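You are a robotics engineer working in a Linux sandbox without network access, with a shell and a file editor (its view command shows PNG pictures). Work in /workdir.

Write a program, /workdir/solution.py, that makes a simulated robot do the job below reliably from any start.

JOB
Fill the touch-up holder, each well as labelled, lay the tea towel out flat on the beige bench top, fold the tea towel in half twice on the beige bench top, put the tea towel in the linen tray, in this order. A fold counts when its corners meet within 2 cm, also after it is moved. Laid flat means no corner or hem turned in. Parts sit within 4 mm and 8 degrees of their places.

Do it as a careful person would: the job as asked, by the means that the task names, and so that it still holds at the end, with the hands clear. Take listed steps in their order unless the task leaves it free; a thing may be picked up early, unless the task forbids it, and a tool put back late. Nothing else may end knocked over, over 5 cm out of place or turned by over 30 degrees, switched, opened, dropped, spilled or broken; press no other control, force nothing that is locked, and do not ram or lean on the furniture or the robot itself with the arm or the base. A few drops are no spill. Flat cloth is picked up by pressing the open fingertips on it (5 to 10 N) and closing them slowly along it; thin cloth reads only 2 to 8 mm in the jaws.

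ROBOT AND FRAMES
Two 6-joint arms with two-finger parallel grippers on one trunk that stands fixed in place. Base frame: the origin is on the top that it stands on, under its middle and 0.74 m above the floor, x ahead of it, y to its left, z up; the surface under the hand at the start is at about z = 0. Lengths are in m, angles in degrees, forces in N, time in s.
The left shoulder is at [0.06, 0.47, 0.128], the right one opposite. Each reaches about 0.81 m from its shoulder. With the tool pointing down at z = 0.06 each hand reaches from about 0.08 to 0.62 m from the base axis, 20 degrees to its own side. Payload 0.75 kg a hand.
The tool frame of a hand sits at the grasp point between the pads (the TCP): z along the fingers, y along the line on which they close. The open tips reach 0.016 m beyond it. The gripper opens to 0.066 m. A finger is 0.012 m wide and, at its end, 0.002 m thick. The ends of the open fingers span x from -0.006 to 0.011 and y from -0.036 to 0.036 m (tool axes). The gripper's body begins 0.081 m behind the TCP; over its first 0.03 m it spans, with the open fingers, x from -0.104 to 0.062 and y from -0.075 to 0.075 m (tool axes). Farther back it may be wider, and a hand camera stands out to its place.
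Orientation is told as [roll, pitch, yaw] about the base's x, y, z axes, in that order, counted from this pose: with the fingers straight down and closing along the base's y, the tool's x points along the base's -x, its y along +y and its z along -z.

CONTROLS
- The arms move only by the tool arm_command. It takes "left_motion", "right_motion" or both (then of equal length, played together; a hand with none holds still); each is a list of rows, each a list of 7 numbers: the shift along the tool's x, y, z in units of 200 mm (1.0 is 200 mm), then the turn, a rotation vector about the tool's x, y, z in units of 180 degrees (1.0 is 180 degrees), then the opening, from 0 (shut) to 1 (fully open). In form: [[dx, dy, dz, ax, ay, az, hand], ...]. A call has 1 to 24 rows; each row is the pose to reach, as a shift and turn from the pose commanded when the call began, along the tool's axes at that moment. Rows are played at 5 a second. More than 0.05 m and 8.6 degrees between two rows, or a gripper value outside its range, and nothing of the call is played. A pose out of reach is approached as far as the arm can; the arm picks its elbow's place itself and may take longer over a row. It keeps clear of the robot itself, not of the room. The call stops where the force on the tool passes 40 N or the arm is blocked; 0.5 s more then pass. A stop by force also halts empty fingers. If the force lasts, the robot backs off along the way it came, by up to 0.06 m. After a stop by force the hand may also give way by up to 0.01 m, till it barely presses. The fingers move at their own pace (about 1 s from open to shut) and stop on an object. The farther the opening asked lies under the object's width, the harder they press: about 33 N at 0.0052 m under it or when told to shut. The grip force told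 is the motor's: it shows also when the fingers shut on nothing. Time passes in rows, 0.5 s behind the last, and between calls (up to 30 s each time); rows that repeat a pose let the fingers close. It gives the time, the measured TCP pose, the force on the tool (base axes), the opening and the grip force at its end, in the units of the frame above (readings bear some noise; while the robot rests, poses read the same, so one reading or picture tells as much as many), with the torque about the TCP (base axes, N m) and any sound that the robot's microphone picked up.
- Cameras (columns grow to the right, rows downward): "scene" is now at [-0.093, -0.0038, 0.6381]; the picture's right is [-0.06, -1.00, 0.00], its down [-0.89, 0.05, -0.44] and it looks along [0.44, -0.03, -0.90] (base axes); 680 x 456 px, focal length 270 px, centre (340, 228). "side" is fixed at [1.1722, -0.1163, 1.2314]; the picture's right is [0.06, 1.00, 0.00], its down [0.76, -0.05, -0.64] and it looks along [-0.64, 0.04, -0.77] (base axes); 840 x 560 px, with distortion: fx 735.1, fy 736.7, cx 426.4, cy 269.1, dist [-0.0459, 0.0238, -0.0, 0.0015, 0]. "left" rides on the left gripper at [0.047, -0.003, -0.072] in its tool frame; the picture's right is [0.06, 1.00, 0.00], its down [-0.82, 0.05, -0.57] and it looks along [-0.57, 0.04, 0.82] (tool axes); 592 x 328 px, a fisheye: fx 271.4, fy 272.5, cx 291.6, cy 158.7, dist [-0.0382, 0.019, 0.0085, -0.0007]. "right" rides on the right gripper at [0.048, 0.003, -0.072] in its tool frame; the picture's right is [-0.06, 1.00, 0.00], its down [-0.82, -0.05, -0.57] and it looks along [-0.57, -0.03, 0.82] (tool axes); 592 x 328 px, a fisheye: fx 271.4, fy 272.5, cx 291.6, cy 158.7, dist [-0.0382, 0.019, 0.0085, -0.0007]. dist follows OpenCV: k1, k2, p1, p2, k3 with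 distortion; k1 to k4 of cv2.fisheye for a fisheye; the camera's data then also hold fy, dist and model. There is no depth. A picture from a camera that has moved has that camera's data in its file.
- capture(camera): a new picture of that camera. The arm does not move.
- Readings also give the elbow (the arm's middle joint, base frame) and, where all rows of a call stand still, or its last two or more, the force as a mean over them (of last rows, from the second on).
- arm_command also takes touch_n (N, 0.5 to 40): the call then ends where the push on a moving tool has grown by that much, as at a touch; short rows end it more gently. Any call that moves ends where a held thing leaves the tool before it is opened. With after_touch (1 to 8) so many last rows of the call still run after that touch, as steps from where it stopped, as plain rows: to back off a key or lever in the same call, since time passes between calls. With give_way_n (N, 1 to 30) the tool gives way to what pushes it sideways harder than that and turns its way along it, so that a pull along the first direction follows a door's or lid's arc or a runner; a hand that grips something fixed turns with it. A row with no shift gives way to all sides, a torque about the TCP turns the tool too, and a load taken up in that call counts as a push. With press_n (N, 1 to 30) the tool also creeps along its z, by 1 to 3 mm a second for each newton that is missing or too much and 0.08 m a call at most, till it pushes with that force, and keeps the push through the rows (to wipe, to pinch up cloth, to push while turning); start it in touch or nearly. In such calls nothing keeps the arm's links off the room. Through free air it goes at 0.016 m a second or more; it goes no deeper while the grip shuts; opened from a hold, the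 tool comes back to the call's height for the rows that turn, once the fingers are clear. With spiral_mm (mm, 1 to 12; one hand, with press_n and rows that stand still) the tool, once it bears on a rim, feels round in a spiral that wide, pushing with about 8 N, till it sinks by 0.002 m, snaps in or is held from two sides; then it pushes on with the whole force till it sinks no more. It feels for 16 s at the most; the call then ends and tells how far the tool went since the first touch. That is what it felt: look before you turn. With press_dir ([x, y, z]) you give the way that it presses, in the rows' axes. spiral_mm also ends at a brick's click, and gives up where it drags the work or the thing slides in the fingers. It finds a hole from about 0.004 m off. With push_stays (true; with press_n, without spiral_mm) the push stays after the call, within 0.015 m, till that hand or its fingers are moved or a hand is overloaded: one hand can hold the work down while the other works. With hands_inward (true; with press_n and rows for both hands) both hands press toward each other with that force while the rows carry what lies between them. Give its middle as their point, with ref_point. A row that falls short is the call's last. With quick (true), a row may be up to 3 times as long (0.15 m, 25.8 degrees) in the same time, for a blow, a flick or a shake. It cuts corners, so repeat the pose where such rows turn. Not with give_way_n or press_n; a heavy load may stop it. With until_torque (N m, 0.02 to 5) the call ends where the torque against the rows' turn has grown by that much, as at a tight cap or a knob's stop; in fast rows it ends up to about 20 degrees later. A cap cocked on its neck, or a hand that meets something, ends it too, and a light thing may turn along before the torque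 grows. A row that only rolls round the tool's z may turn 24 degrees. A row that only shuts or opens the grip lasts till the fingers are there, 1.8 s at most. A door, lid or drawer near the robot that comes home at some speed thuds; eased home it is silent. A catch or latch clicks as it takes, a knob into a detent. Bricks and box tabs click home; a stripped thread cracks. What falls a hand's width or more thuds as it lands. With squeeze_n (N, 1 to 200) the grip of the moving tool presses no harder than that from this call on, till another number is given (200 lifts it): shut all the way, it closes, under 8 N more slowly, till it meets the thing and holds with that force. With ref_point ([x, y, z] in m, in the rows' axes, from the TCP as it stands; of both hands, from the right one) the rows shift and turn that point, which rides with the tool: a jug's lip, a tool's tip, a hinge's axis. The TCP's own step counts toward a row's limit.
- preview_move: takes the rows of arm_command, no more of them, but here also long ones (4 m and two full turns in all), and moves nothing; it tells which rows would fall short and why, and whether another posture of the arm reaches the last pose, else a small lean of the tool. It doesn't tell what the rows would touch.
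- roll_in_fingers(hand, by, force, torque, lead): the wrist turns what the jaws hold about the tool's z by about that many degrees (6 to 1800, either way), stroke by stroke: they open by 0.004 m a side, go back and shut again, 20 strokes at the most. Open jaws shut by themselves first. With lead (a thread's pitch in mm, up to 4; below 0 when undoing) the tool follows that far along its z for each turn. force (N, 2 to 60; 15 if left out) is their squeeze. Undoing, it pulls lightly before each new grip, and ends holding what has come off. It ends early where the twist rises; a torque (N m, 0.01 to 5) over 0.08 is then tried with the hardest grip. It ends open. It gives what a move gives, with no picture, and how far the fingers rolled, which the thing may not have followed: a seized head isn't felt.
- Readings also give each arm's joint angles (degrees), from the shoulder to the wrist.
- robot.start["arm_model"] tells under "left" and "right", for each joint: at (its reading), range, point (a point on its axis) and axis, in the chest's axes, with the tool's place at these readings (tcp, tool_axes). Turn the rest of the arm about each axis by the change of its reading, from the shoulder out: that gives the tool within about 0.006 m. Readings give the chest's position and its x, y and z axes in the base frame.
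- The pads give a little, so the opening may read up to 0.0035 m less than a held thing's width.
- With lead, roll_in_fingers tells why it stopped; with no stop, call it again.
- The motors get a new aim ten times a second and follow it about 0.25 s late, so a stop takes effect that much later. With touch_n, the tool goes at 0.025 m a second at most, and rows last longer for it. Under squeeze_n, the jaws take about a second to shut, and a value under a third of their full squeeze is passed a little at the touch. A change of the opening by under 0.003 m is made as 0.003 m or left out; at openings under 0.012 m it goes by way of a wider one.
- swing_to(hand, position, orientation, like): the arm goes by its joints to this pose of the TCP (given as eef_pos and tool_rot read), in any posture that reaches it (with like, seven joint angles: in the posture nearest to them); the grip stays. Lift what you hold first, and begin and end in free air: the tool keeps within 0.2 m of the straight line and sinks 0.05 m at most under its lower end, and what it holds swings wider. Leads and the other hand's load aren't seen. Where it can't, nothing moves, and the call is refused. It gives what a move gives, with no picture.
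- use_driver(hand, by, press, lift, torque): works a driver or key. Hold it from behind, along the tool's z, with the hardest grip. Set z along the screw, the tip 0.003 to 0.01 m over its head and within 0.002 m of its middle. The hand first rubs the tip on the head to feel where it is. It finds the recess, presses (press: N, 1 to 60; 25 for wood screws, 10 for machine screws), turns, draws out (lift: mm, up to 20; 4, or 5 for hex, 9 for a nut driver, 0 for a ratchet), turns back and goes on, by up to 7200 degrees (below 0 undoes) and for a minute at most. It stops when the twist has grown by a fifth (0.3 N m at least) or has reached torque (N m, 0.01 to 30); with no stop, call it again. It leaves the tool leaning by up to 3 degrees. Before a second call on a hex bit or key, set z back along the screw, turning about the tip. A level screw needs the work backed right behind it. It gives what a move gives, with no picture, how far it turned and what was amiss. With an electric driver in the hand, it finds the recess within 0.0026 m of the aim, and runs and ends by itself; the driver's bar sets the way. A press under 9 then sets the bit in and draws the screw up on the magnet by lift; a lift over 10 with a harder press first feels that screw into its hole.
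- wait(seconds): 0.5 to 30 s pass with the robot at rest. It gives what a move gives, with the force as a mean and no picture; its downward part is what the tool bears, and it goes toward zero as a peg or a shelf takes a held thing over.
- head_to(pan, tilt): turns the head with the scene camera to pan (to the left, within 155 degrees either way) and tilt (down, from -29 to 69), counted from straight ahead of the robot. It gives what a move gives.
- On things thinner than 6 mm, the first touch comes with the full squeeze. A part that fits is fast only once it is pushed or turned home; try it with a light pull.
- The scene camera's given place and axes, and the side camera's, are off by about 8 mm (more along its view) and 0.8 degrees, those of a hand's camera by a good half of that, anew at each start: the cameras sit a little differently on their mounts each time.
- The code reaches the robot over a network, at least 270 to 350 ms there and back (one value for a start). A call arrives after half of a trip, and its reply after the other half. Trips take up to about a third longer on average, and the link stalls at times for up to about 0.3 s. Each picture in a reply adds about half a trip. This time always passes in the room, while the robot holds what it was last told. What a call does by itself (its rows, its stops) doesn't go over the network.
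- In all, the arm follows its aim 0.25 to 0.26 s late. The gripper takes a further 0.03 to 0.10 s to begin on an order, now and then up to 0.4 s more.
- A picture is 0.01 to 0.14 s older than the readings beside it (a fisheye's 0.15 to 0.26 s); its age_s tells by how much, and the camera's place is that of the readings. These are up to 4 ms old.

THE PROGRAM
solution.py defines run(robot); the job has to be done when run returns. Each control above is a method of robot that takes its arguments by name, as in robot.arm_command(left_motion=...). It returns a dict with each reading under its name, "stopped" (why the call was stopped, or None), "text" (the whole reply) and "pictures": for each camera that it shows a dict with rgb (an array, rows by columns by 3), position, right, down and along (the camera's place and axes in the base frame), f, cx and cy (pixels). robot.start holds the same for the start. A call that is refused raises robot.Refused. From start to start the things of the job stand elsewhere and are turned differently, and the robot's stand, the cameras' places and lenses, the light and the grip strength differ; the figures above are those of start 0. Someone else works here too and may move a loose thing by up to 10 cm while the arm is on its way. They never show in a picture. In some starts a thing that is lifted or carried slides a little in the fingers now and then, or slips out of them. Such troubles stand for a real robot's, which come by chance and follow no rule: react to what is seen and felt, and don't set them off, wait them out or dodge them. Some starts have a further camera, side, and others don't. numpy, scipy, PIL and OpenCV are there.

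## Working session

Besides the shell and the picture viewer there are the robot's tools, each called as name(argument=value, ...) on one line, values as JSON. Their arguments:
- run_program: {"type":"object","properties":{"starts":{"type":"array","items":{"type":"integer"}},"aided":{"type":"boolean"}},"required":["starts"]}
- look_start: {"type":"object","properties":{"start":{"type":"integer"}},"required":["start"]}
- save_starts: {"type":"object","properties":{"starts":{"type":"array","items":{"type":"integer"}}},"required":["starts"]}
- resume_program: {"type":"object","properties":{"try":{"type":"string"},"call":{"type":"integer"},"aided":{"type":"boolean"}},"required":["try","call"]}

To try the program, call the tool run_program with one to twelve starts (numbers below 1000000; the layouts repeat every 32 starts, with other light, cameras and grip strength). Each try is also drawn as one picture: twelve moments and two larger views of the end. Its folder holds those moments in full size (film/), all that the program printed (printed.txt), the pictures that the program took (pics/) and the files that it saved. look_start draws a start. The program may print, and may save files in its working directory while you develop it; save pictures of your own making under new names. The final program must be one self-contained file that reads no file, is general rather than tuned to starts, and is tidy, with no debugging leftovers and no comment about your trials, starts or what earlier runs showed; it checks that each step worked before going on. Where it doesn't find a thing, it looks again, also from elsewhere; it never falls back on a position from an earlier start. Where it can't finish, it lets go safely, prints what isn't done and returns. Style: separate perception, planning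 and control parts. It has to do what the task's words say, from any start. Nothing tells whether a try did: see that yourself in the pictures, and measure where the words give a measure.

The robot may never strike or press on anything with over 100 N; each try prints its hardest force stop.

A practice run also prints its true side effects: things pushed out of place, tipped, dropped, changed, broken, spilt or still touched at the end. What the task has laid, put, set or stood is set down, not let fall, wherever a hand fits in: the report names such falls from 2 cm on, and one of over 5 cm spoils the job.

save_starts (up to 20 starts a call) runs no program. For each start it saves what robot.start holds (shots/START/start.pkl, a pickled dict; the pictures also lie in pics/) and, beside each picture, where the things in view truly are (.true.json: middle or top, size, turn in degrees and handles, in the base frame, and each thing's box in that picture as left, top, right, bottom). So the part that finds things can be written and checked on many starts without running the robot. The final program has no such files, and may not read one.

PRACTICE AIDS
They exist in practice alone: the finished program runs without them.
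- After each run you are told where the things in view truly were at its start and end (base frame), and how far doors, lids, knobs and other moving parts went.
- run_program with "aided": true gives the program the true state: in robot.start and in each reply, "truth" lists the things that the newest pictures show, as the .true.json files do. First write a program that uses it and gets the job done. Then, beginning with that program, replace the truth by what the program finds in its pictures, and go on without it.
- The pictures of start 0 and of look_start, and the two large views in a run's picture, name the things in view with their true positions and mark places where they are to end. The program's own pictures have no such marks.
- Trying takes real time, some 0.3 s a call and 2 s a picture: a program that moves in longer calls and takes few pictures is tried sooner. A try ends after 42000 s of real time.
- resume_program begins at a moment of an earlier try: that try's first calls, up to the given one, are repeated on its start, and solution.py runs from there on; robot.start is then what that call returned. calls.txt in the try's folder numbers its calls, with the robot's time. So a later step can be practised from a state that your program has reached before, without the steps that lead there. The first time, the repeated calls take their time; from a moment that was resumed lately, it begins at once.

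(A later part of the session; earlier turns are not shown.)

```bash
cd /workdir && cat src/31_plan_towel.py
```

```text
# ======================================================================================
# Planning: where the hands go with the towel
# ======================================================================================

Hand = namedtuple("Hand", "kinematics pose")
LEAST_ROOM = 0.008
HOVER = 0.035
OVERHANG = 0.04


class Room(Obstacles):
    """The filled holder, the tray and the robot's stand; lane is the y of the free way between holder and tray."""

    def __init__(self, arms, holder, tray, far_edge):
        super().__init__(arms, holder, {kind: seat_in(holder, kind) for kind in KINDS})
        self.tray, self.far_edge = tray, far_edge
        self.holder_edge = holder_parts(holder)[0][:, 1].min()
        self.lane = (self.holder_edge + tray_parts(tray)[0][:, 1].max()) / 2 - 0.005

    def clearance(self, points):
        local = (points - self.tray.p) @ self.tray.R
        from_rim = np.abs((np.abs(local[:, :2]) - TRAY_HALF).max(axis=1)) - 0.002
        from_tray = np.hypot(np.maximum(from_rim, 0), np.maximum(local[:, 2] - TRAY_HEIGHT, 0))
        return min(super().clearance(points), from_tray.min())

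    def in_tray(self, points, inset=0.0):
        local = (at(points, 0.0) - self.tray.p) @ self.tray.R
        return (np.abs(local[..., :2]) < TRAY_HALF - inset).all(axis=-1)

    def for_hand(self, kinematics, pose, gap):
        """The clearance of a hand from the obstacles, of its body from the bench and of its arm from the post."""
        return min(self.clearance(placed(pose, hand_skin(round(gap, 3)))),
                   placed(pose, np.vstack(hand_parts()))[:, 2].min(),
                   length(link_points(kinematics, pose)[:, :2]).min() - POST_RADIUS - 0.04)

    def for_route(self, kinematics, route, gap=0.0, margin=0.05):
        """The least clearance along a route; below zero where the arm cannot follow it."""
        if any(kinematics.margin(pose) < margin for pose in route):
            return -1.0
        if np.abs(np.diff([kinematics.inverse(pose)[5] for pose in route])).max(initial=0.0) > np.pi:
            return -1.0
        return min(self.for_hand(kinematics, pose, gap) for pose in route)


def link_points(kinematics, pose):
    elbow, wrist, _ = kinematics.links(kinematics.inverse(pose))
    return np.vstack([np.linspace(kinematics.shoulder, elbow, 6), np.linspace(elbow, wrist, 7)])


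@functools.lru_cache(maxsize=1)
def hand_tree():
    return cKDTree(hand_skin(0.04))


def apart(a, b):
    """How far two hands and their arms are from each other, up to a few centimetres."""
    def from_hand(points, hand, reach):
        return min(hand_tree().query((points - hand.pose.p) @ hand.pose.R, distance_upper_bound=reach)[0].min(), reach)

    links_a, links_b = link_points(*a), link_points(*b)
    return min(from_hand(placed(a.pose, hand_skin(0.04)[::3]), b, 0.06),
               from_hand(links_a, b, 0.11) - 0.05, from_hand(links_b, a, 0.11) - 0.05,
               length(links_a[:, None] - links_b).min() - 0.10)


def reaching(kinematics, tip, R):
    """The pose with the fingertips at a point, leaning outward from orientation R as little as the reach allows."""
    axis = at(-left_of(direction(kinematics.azimuth(tip))), 0.0)
    poses = [tool_at(tip, R)]
    for lean in np.arange(0.03, 1.9, 0.03):
        if kinematics.margin(poses[-1]) > 0.13:
            return poses[-1]
        poses.append(tool_at(tip, turn(axis * lean) @ R))
    return max(poses, key=kinematics.margin)


def in_steps(poses, step=0.04):
    """The way from the first pose through the others, in short steps."""
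    steps = []
    for a, b in zip(poses, poses[1:]):
        count = int(max(length(b.p - a.p) / step, length(turn_between(a.R, b.R)) / 0.25)) + 1
        steps += [blend(a, b, t) for t in np.arange(1, count + 1) / count]
    return steps


def plan_transfer(room, hand, goal, gap, other):
    """A route for an empty hand over the cloth and the obstacles, clear of the other hand."""
    kinematics, start = hand

    def lifted(pose, height):
        return reaching(kinematics, at(tip_of(pose), max(height, tip_of(pose)[2])), pose.R)

    def over(height, detour):
        top, end = lifted(start, height), lifted(moved(goal, at(unit(goal.p - other.pose.p) * detour, 0.0)), height)
        first, last = kinematics.inverse(top), kinematics.inverse(end)
        return [kinematics.forward(joints) for joints in np.linspace(first, last, 9)] + [blend(end, goal, 0.5), goal]

    def clearance(route):
        return min(0.035, *(room.for_hand(kinematics, pose, gap) for pose in route[1:-2]),
                   *(apart(Hand(kinematics, pose), other) + 0.01 for pose in route[1:]))

    if length((goal.p - start.p)[:2]) < 0.06 and length(turn_between(start.R, goal.R)) < 0.5:
        return [raised(start, max(start.p[2], min(goal.p[2], start.p[2] + 0.03))), goal]
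    best = None
    for height, detour in itertools.product((0.11, 0.15, 0.20), (0.0, 0.04, 0.08)):
        route = over(height, detour)
        free = clearance(route)
        if best is None or free > best[0] + 0.003:
            best = (free, route)
        if free >= 0.035:
            break
    if best[0] < 0.02: log('   tight transfer %.3f' % best[0])  # dev
    return best[1]


def pinch_poses(kinematics, room, spot, across, gap, slack=0):
    """Poses with both fingertips at the height of a spot, closing along a direction give or take some degrees.

    They come with their costs, the cheapest first.
    """
    azimuth = kinematics.azimuth(spot)
    options = []
    for skew, flip, lean in itertools.product(range(-slack, slack + 1, 15), (-90, 90), range(-35, 36, 5)):
        yaw = heading(across) + np.radians(skew + flip)
        cost = np.radians(1.5 * abs(skew) + abs(lean)) + 0.05 * abs(wrap(yaw - azimuth))
        options.append((cost, tool_at(spot, pointing_down(yaw, np.radians(lean)))))
    for cost, pose in sorted(options, key=lambda option: option[0]):
        if room.for_route(kinematics, [pose, moved(pose, 0.06 * UP)], gap, margin=0.11) > LEAST_ROOM:
            yield cost, pose


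def plan_pinch(kinematics, room, spot, across, gap, slack=0, other=None):
    """The best pose for a pinch, or None."""
    poses = (pose for _, pose in pinch_poses(kinematics, room, spot, across, gap, slack))
    return next((pose for pose in poses if other is None or apart(Hand(kinematics, pose), other) > 0.015), None)


def plan_look(kinematics, room, point, yaw, distance):
    """A pose from which the hand camera sees a point from above, at about this yaw or half a turn from it; or None."""
    azimuth = kinematics.azimuth(point)
    yaws = sorted((yaw, yaw + np.pi), key=lambda each: abs(wrap(each - azimuth)) - 0.9 * (each == yaw))
    poses = (looking_at(point, pointing_down(each, lean, azimuth), distance)
             for each in yaws for lean in np.arange(0.0, 1.1, 0.04))
    return next((pose for pose in poses if room.for_route(kinematics, [pose], FULL_GAP, margin=0.08) > 0.02), None)


def holding_route(hand, tips, turned=0.0):
    """Upright poses that take the fingertips through some points while the hand's yaw changes by an angle."""
    kinematics, start = hand
    corners = np.vstack([tip_of(start), tips])
    points = np.vstack([np.linspace(a, b, 4)[1:] for a, b in zip(corners, corners[1:])])
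    first, last = kinematics.azimuth(corners[0]), kinematics.azimuth(corners[-1])
    roll = wrap(yaw_of(start.R) - first)
    rolls = np.linspace(roll, np.clip(roll + turned - wrap(last - first), -2.6, 2.6), len(points) + 1)[1:]
    return [reaching(kinematics, point, pointing_down(kinematics.azimuth(point) + roll))
            for point, roll in zip(points, rolls)]


def plan_hoist(hand):
    """A route that raises the fingertips so high that the other hand fits under the hanging towel."""
    kinematics, start = hand
    low, top = tip_of(start), np.array([0.225, -0.11 * kinematics.mirror, 0.68])
    first, last = kinematics.azimuth(low), kinematics.azimuth(top)
    tips = [low + 0.06 * UP, (low + top) / 2 + 0.04 * UP, top]
    return holding_route(hand, tips, wrap(last - first) - wrap(yaw_of(start.R) - first))


def level_pose(kinematics, point, before=0.0, aside=0.0, dip=0.0):
    """A pose with the fingers about level and the camera under them, at a point or some way before it."""
    R = pointing_down(np.radians(105) * kinematics.mirror, np.pi / 2 - dip)
    return Pose(point + aside * kinematics.mirror * R[:, 1] - at(before * unit(R[:2, 2]), 0.0), R)


def plan_level_look(kinematics, room, point, aside):
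    """A pose for a view toward a point from its own height, or from as much higher as the obstacles ask for."""
    poses = [level_pose(kinematics, point + rise * UP, 0.15, aside, dip=0.14) for rise in np.arange(0, 0.07, 0.005)]
    return next((pose for pose in poses if room.clearance(placed(pose, hand_skin(FULL_GAP))) > 0.035), poses[-1])


def plan_spread(room, hands, span):
    """Routes that bring two holding hands side by side, a span apart and leaning toward each other."""
    routes = []
    for (kinematics, start), side in zip(hands, (1, -1)):
        tip = np.array([0.33, room.lane + side * span / 2, 0.37])
        goal = reaching(kinematics, tip, pointing_down(-side * np.pi / 2, np.interp(span, (0.2, 0.4), (0.8, 0.3))))
        joints = np.linspace(kinematics.inverse(start), kinematics.inverse(goal), 13)[1:]
        tips = np.linspace(tip_of(start), tip, 13)[1:]
        routes.append([tool_at(point, kinematics.forward(q).R) for point, q in zip(tips, joints)])
    return routes


def pair_routes(hands, middles, shares=None, twist=0.0):
    """Routes for the left and the right hand on which their middle goes through some points.

    By the given share of the way at each point, the line between them is turned to run along y.
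    The right hand turns by the twist as well, and the left hand against it.
    """
    line = tip_of(hands[0].pose) - tip_of(hands[1].pose)
    turned = 0.0 if shares is None else wrap(np.pi / 2 - heading(line))
    shares = np.zeros(len(middles)) if shares is None else np.array(shares)
    halves = at(direction(heading(line) + turned * shares) * length(line[:2]) / 2, 0.0)
    return [holding_route(hand, np.array(middles) + side * halves, turned - side * twist)
            for hand, side in zip(hands, (1, -1))]


def plan_hem_lift(room, hands, far):
    """Routes that raise a held hem till the towel hangs free; the far hem's corners are turned to lie near."""
    middle = (tip_of(hands[0].pose) + tip_of(hands[1].pose))[:2] / 2
    shares, heights = np.array([0.15, 0.4, 0.8, 1.0]), np.array([0.08, 0.17, 0.28, 0.34])
    middles = at(middle + shares[:, None] * ([0.36, room.lane] - middle), heights)
    return pair_routes(hands, middles, [0.1, 0.4, 0.9, 1.0], far * np.pi / 2)


def plan_overhang(room, hands):
    """Routes that take the hanging towel out beyond the bench's far edge."""
    return pair_routes(hands, [(room.far_edge + OVERHANG, room.lane, 0.335)])


def plan_draw(room, hands, end):
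    """Poses for two hands that let the towel down beyond the far edge and draw it back over that edge.

    The edge combs it flat. They stop short of the right arm's foot.
    """
    options = []
    for shift in np.arange(5)[:, None] * [0.015, 0.01]:
        last = end + shift
        middles = [(room.far_edge + OVERHANG, room.lane, 0.2), (room.far_edge + OVERHANG, room.lane, 0.1),
                   (room.far_edge - 0.06, room.lane, 0.075), (0.38, room.lane, 0.07), at(last + [0.06, 0], 0.055),
                   at(last, 0.038)]
        routes = [route[2::3] for route in pair_routes(hands, middles)]
        clearance = min(room.for_route(hand.kinematics, route[-2:]) for hand, route in zip(hands, routes))
        options.append((min(clearance, 0.014) - 0.02 * shift[0], routes))
    return max(options, key=lambda option: option[0])[1]


Fold = namedtuple("Fold", "hang inset gap off_line tolerance lead least_gaps tilts")
FIRST_FOLD = Fold(hang=0.127, inset=0.016, gap=0.050, off_line=0.0045, tolerance=0.0025, lead=0.0,
                  least_gaps=(0.001, 0.001), tilts=(45,))
SECOND_FOLD = Fold(hang=0.197, inset=0.012, gap=0.048, off_line=0.001, tolerance=0.002, lead=0.012,
                   least_gaps=(0.0034, 0.001), tilts=(22, 16, 10))
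FoldPlan = namedtuple("FoldPlan", "ends pinches base lift overhang lay")


def edge_frame(xy, z, way, tilt=0.0):
    """The frame of a held edge that travels along a way, with the hands leaning ahead of it."""
    return Pose(at(xy, z), about_z(heading(way)) @ about_y(tilt))


def fold_frames(room, fold, end, far_tilt, last_tilt):
    """Frames for a fold's edge: where the cloth hangs free, out beyond the bench's far edge, down, and back."""
    beyond, high = room.far_edge + OVERHANG - 0.01, fold.hang + 0.045
    course = [(0.46, high, 22), (beyond, high, far_tilt), (beyond, 0.08, far_tilt - 14), (beyond - 0.11, 0.072, 22)]
    course += [(0.35, 0.07, 15)] * (fold is FIRST_FOLD)
    course += [(end[0] + before, z, last_tilt) for before, z in ((0.06, 0.055), (0.015, 0.024), (0.0, 0.014))]
    return [edge_frame((x, end[1]), z, (-1.0, 0.0), np.radians(tilt)) for x, z, tilt in course]


def fold_ends(room, fold):
    """Places where a fold's edge may be laid down: in the lane if it is long, or else between the two arms."""
    if fold is FIRST_FOLD:
        nearest = 0.21 + 0.5 * max(-0.07 - room.lane, 0.0)
        return box((nearest, nearest + 0.025), (room.lane, room.lane + 0.015))
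    return box((room.far_edge - fold.hang - 0.04,), min(-0.015, room.holder_edge - 0.17) + np.array([0, 0.012, -0.015]))


def plan_fold(arms, room, fold, ends):
    """How both hands pinch a fold's line near its ends (left, right), lift it and lay it down; None if they cannot."""
    line, middle = unit(ends[0] - ends[1]), ends.mean(axis=0)
    base = edge_frame(middle, 0.001, left_of(line))
    spots = at(ends + fold.inset * np.array([-line, line]), 0.001)
    options = [list(pinch_poses(kinematics, room, spot, left_of(line), fold.gap))
               for kinematics, spot in zip(arms, spots)]
    for end, last_tilt, far_tilt in itertools.product(fold_ends(room, fold), fold.tilts, (54, 60, 48, 66, 42)):
        hanging, *lay = fold_frames(room, fold, end, far_tilt, last_tilt)
        free = Pose(np.array([middle[0], (middle[1] + end[1]) / 2, fold.hang + 0.075]), blend(base, hanging, 0.3).R)
        lift = [raised(base, 0.03), free, hanging]
        frames = [base] + in_steps([base] + lift + lay, 0.08)
        routes = []
        for kinematics, poses in zip(arms, options):
            own = ((cost, [compose(frame, relative(base, pose)) for frame in frames]) for cost, pose in poses)
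            routes.append([(cost, route) for cost, route in own if room.for_route(kinematics, route) > LEAST_ROOM])
        for (_, left), (_, right) in sorted(itertools.product(*routes), key=lambda pair: pair[0][0] + pair[1][0]):
            if all(apart(Hand(arms[0], a), Hand(arms[1], b)) > 0.02 for a, b in zip(left, right)):
                log('   fold plan', far_tilt, last_tilt, end, [np.degrees([np.arccos(min(-g.R[2, 2], 1)), yaw_of(g.R)]).round() for g in (left[0], right[0])], 'room', [round(room.for_route(k, r[3:-3]), 3) for k, r in zip(arms, (left, right))], [round(room.for_route(k, r), 3) for k, r in zip(arms, (left, right))], 'margin', [round(min(map(k.margin, r)), 2) for k, r in zip(arms, (left, right))])  # dev
                return FoldPlan(ends, (left[0], right[0]), base, in_steps(lift), in_steps([hanging, lay[0]]),
                                in_steps(lay, 0.06))
    return None


def place_for_second_fold(room):
    """Where the once-folded towel lies best: along x, and far enough from the holder for the left hand to lean."""
    return flat_pose((0.31, min(-0.02, room.holder_edge - 0.21)), np.pi)


def plan_slide(kinematics, now, goal, contact, stretch=0.0):
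    """Poses for shut fingers that rest on a point of a flat piece and take it along from one pose to another."""
    frames = [now] + in_steps([now, goal], 0.05)
    points = [placed(frame, at(contact * scale, 0.003))
              for scale, frame in zip(np.linspace(1, 1 + stretch, len(frames)), frames)]
    turned = np.linspace(0, turn_between(now.R, goal.R)[2], len(frames))
    first, last = kinematics.azimuth(points[0]), kinematics.azimuth(points[-1])
    yaw = first + wrap(last - first - turned[-1]) / 2
    return [reaching(kinematics, point, pointing_down(yaw + angle)) for point, angle in zip(points, turned)]


SCOOP_GAP = 0.04
SCOOP_TILT = np.radians(45)
Scoop = namedtuple("Scoop", "before under shut")


def plan_scoop(kinematics, room, nose, outward):
    """How the lower finger slides on the bench under a fold's edge and the upper one shuts on it; or None."""
    yaw = min((heading(outward) + side * np.pi / 2 for side in (-1, 1)),
              key=lambda yaw: abs(wrap(yaw - kinematics.azimuth(nose))))
    R = pointing_down(yaw, SCOOP_TILT, heading(-outward))
    to_lower_tip = -np.sign(R[2, 1]) * R[:, 1] * SCOOP_GAP / 2
    before, under = (tool_at(at(nose + ahead * outward, 0.0) - to_lower_tip, R) for ahead in (0.02, -0.022))
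    fits = room.for_route(kinematics, [moved(before, 0.06 * UP), before, under], SCOOP_GAP, margin=0.1) > 0.012
    return Scoop(before, under, moved(under, to_lower_tip)) if fits else None


def plan_carry(hand, tray, outward):
    """Routes that lift a scooped packet, take it beyond the tray's far rim, and lay it in over that rim."""
    kinematics, start = hand
    nose, hang, way = tip_of(start)[:2], SECOND_FOLD.hang, -tray.R[:2, 0]
    hold = relative(edge_frame(nose, tip_of(start)[2], outward, SCOOP_TILT), start)
    rim = tray.p[:2] - TRAY_HALF[0] * way

    def pose(xy, z, way):
        poses = [compose(edge_frame(xy, z, way, tilt), hold) for tilt in np.radians(np.arange(22, 61, 4))]
        return next((pose for pose in poses if kinematics.margin(moved(pose, 0.02 * UP)) > 0.1), poses[-1])

    high = hang + 0.075
    lift = [moved(start, 0.025 * UP)] + [pose(nose - back * outward, z, outward)
                                         for back, z in ((0.03, 0.12), (0.09, hang), (0.11, high))]
    course = [(-0.045, hang + 0.012), (0.02, hang + 0.012), (0.055, hang - 0.003), (0.085, hang - 0.038),
              (0.107, hang - 0.072), (0.14, hang - 0.095), (0.2, 0.056), (TRAY_HALF[0] + 0.088, 0.022)]
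    return lift, pose(rim - 0.045 * way, high, way), [pose(rim + inside * way, z, way) for inside, z in course]
```

```bash
cd /workdir && cat src/41_control_cloth.py
```

```text
# ======================================================================================
# Control: touching, pinching and laying cloth
# ======================================================================================

EMPTY_GAP = 0.0009


class ClothHands:
    """The moves of the two hands on cloth."""

    def __init__(self, rig):
        self.rig, self.room = rig, None

    @staticmethod
    def hand(arm):
        return Hand(arm.kinematics, arm.aim)

    def both(self):
        return [self.hand(arm) for arm in self.rig.arms]

    def go_to(self, arm, goal, gap):
        """Takes an empty hand to a pose: over the bench if it points down, or else by its joints."""
        if max(arm.aim.R[2, 2], goal.R[2, 2]) > -0.35:
            route = arc(arm.kinematics, arm.aim, goal, 10)
        else:
            route = plan_transfer(self.room, self.hand(arm), goal, max(gap, arm.gap), self.hand(self.rig.other(arm)))
        stopped = self.rig.move(arm, *route, gap=gap, rest=2)
        self.rig.regain_command(arm)
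        if stopped:
            raise Trouble(f"the {arm.side} arm was stopped on its way")

    def park(self, *arms):
        for arm in sorted(arms, key=lambda arm: arm.kinematics.mirror * arm.tip[1]):
            goal = parking_pose(arm.kinematics)
            if length(arm.aim.p - goal.p) > 0.03:
                self.go_to(arm, goal, FULL_GAP)

    def rise(self, arms, height):
        self.rig.travel({arm: [moved(arm.aim, height * UP)] for arm in arms}, speed=0.1, rest=1)
        for arm in arms:
            self.rig.regain_command(arm)

    # Taking hold

    def touch(self, arm, goal):
        """Comes down from over the goal till the fingertips bear."""
        self.rig.home_in(arm, moved(goal, 0.018 * UP), speed=0.05)
        self.rig.home_in(arm, moved(goal, -0.012 * UP), touch_n=5)

    def press(self, arm, force, tilt=0.0):
        """Presses the fingertips down, after tilting the line between them by an angle; the push stays."""
        goal = pivoted(arm.command, tip_of(arm.command), np.append(np.zeros(3), tilt * self.tilt_axis(arm.command)))
        self.rig.play({arm: [goal] * 3}, {arm: [arm.told_gap] * 3}, press_n=force, press_dir=arm.down, push_stays=True)

    @staticmethod
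    def tilt_axis(pose):
        return unit(np.cross(pose.R[:, 1], UP))

    def level(self, arm, force):
        """Presses, and tilts the hand till both fingertips bear about alike."""
        step, limits, nudge = 0.0, {}, np.radians(0.35)
        hist = []  # dev
        for attempt in range(7):
            self.press(arm, force, step)
            tilt = np.arcsin(arm.pose.R[2, 1])
            lopsided = -(arm.torque @ self.tilt_axis(arm.pose)) / max(arm.force[2], 3.0) / (arm.gap / 2)
            hist.append('%.2f/%.2f/%.0f' % (np.degrees(tilt), lopsided, arm.force[2]))  # dev
            side, step = np.sign(lopsided), 0.0
            if abs(lopsided) < 0.5:
                if arm.force[2] <= 0.5 * force:
                    continue
                if abs(tilt) < 0.02:
                    break
            limits[side] = tilt
            if len(limits) == 2:
                step = -side * np.clip(np.ptp(list(limits.values())) / 2, 0.002, 0.008)
            else:
                step = -side * max(tilt * side + 0.5 * nudge, nudge * (1 + 0.5 * attempt))
        log('   level', arm.side, *hist, 'at', arm.tip)  # dev

    def shut(self, arms, force, lead=0.0):
        """Closes the fingers slowly along the cloth while they press on it, those of a second hand some way ahead."""
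        for _ in range(5):
            course = np.arange(arms[0].gap + lead - 0.004, -0.004, -0.004) if arms[0].gap > 0.004 else np.zeros(1)
            gaps = {arm: np.clip(course - ahead, 0.0, arm.gap) for arm, ahead in zip(arms, (0.0, lead))}
            way = dict(press_dir=arms[0].down) if len(arms) == 1 else {}
            stopped = self.rig.play({arm: [arm.command] * len(course) for arm in arms}, gaps, press_n=force, **way)
            if not stopped and max(arm.gap for arm in arms) < 0.01:
                return

    def catch(self, arm, dangle, depth):
        """Comes up round a hanging corner, to a depth beyond it, and shuts; backs off open if that took nothing."""
        under, around = (level_pose(arm.kinematics, point, -depth)
                         for point in ((dangle.tip + dangle.middle) / 2 - 0.034 * UP, dangle.middle))
        before = moved(under, -0.1 * under.R[:, 2])
        if min(self.room.for_hand(arm.kinematics, pose, FULL_GAP) for pose in (before, under)) < 0.02:
            return False
        for goal, speed in ((before, 0.2), (under, 0.12), (around, 0.08), (around, 0.08)):
            self.rig.home_in(arm, goal, speed=speed)
        log('   catch miss', ((arm.pose.p - around.p) @ around.R * 1000).round())  # dev
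        self.rig.grip([arm], 0.0)
        self.rig.grip([arm], 0.0, rows=2)
        if arm.gap < EMPTY_GAP:
            self.rig.grip([arm], FULL_GAP)
            self.rig.home_in(arm, before, speed=0.15)
            return False
        return True

    # Moving with the cloth

    @staticmethod
    def check_carried(arms, stopped):
        if any(arm.gap < EMPTY_GAP for arm in arms):
            raise Trouble("the towel slipped out of the fingers")
        if stopped:
            raise Trouble("an arm was stopped with the towel")

    def carry(self, routes, speed, rest=0):
        """Takes holding hands along their routes."""
        self.check_carried(routes, self.rig.travel(routes, speed=speed, rest=rest))

    def carry_pair(self, routes, speed, rest=0):
        self.carry(dict(zip(self.rig.arms, routes)), speed, rest)

    def lay(self, routes):
        """Takes holding hands through their poses one by one, making up for how far they sag."""
        for poses in zip(*routes.values()):
            sags = [np.clip(arm.aim.p[2] - arm.pose.p[2], -0.005, 0.035) for arm in routes]
            steps = {arm: [moved(pose, sag * UP)] for arm, pose, sag in zip(routes, poses, sags)}
            stopped = self.rig.travel(steps, speed=0.08)
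            if stopped and max(arm.tip[2] for arm in routes) < 0.065:
                return
            self.check_carried(routes, stopped)
            log('     lay', *[(arm.tip * 1000).round() for arm in routes], 'want z %.0f' % (tip_of(poses[0])[2] * 1000), *[arm.gap for arm in routes])  # dev

    def pull_taut(self, step, longest, ease=0.002):
        """Draws the holding hands apart till the cloth holds them back, and eases off; returns their span."""
        left, right = self.rig.arms
        lags = []
        spans = []  # dev
        while length(left.tip - right.tip) < longest and len(lags) < 25:
            outward = at(unit((left.tip - right.tip)[:2]), 0.0)
            self.carry_pair([[moved(left.aim, step * outward)], [moved(right.aim, -step * outward)]], 0.03, rest=1)
            lags.append((left.command.p - left.read.p - right.command.p + right.read.p) @ outward)
            spans.append(length(left.tip - right.tip))  # dev
            if len(lags) > 2 and lags[-1] - min(lags[1:][-5:]) > 0.9 * step:
                self.carry_pair([[moved(left.aim, -ease * outward)], [moved(right.aim, ease * outward)]], 0.03)
                break
        log('   pull', np.round(spans, 3), np.round(lags, 4) * 1000, left.gap, right.gap)  # dev
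        return length(left.tip - right.tip)

    def slide(self, routes, force):
        """Sets shut fingers on the cloth at the start of their routes and drags it along."""
        for arm, route in routes.items():
            self.go_to(arm, moved(route[0], HOVER * UP), 0.0)
        for arm, route in routes.items():
            self.touch(arm, route[0])
        misses = {arm: arm.tip - tip_of(route[0]) for arm, route in routes.items()}
        for poses in list(zip(*routes.values()))[1:]:
            steps = {arm: [moved(pose, at(misses[arm], arm.tip[2] - tip_of(pose)[2]))] for arm, pose in zip(routes, poses)}
            if self.rig.travel(steps, speed=0.06, press_n=force):
                raise Trouble("an arm was stopped while it slid the towel")
        self.rise(list(routes), 0.04)

    def scoop(self, arm, scoop):
        """Slides the lower finger under a fold's edge and shuts the upper one onto it."""
        self.go_to(arm, moved(scoop.before, HOVER * UP), SCOOP_GAP)
        self.touch(arm, scoop.before)
        self.rig.grip([arm], SCOOP_GAP, rows=3, press_n=2, press_dir=arm.down)
        shares = np.arange(1, 9) / 8
        ahead = at(scoop.under.p - arm.pose.p, 0.0)
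        self.rig.play({arm: [moved(arm.command, share * ahead) for share in shares]}, {arm: [SCOOP_GAP] * 8},
                      press_n=2, press_dir=arm.down)
        log('   under', ((arm.pose.p - scoop.under.p) * 1000).round(1))  # dev
        self.rig.play({arm: [moved(arm.command, share * (scoop.shut.p - scoop.under.p)) for share in shares]},
                      {arm: SCOOP_GAP * (1 - shares)})
        self.rig.grip([arm], 0.0, rows=3)

    # Letting go

    def let_go(self, arms):
        self.rig.grip(arms, 0.05, rows=4)
        self.rise(arms, 0.08)

    def slip_off(self, arm, aside=0.0):
        """Lets go of a fold's edge that lies on the bench, and draws the fingers out of it."""
        self.rig.regain_command(arm)
        self.rig.move(arm, moved(arm.aim, 0.012 * UP), speed=0.01, gap=0.04)
        self.rig.move(arm, moved(arm.aim, aside - 0.04 * arm.aim.R[:, 2]), speed=0.04, rest=1)

    def give_up_hold(self):
        """Lowers whatever the hands still hold onto the lane, and lets go."""
        shut = [arm for arm in self.rig.arms if arm.told_gap == 0]
        routes = {}
        self.park(*(arm for arm in self.rig.arms if shut and arm not in shut and arm.tip[2] > 0.1))
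        for arm in shut:
            if arm.tip[2] > 0.06 and arm.gap > EMPTY_GAP:
                self.rig.regain_command(arm)
                lane = self.room.lane
                place = np.clip(arm.tip[:2], [0.2, lane - 0.2], [0.4, lane + 0.18])
                routes[arm] = holding_route(self.hand(arm), [at(place, max(0.7 * arm.tip[2], 0.06)), at(place, 0.05)])
        if routes:
            self.rig.travel(routes, speed=0.12)
        if shut:
            self.rig.travel({arm: [moved(arm.aim, 0.012 * UP)] for arm in shut}, speed=0.01, gap=0.04)
        low = [arm for arm in self.rig.arms if arm.tip[2] < 0.08 or arm in shut]
        if low:
            self.rise(low, 0.05)
```

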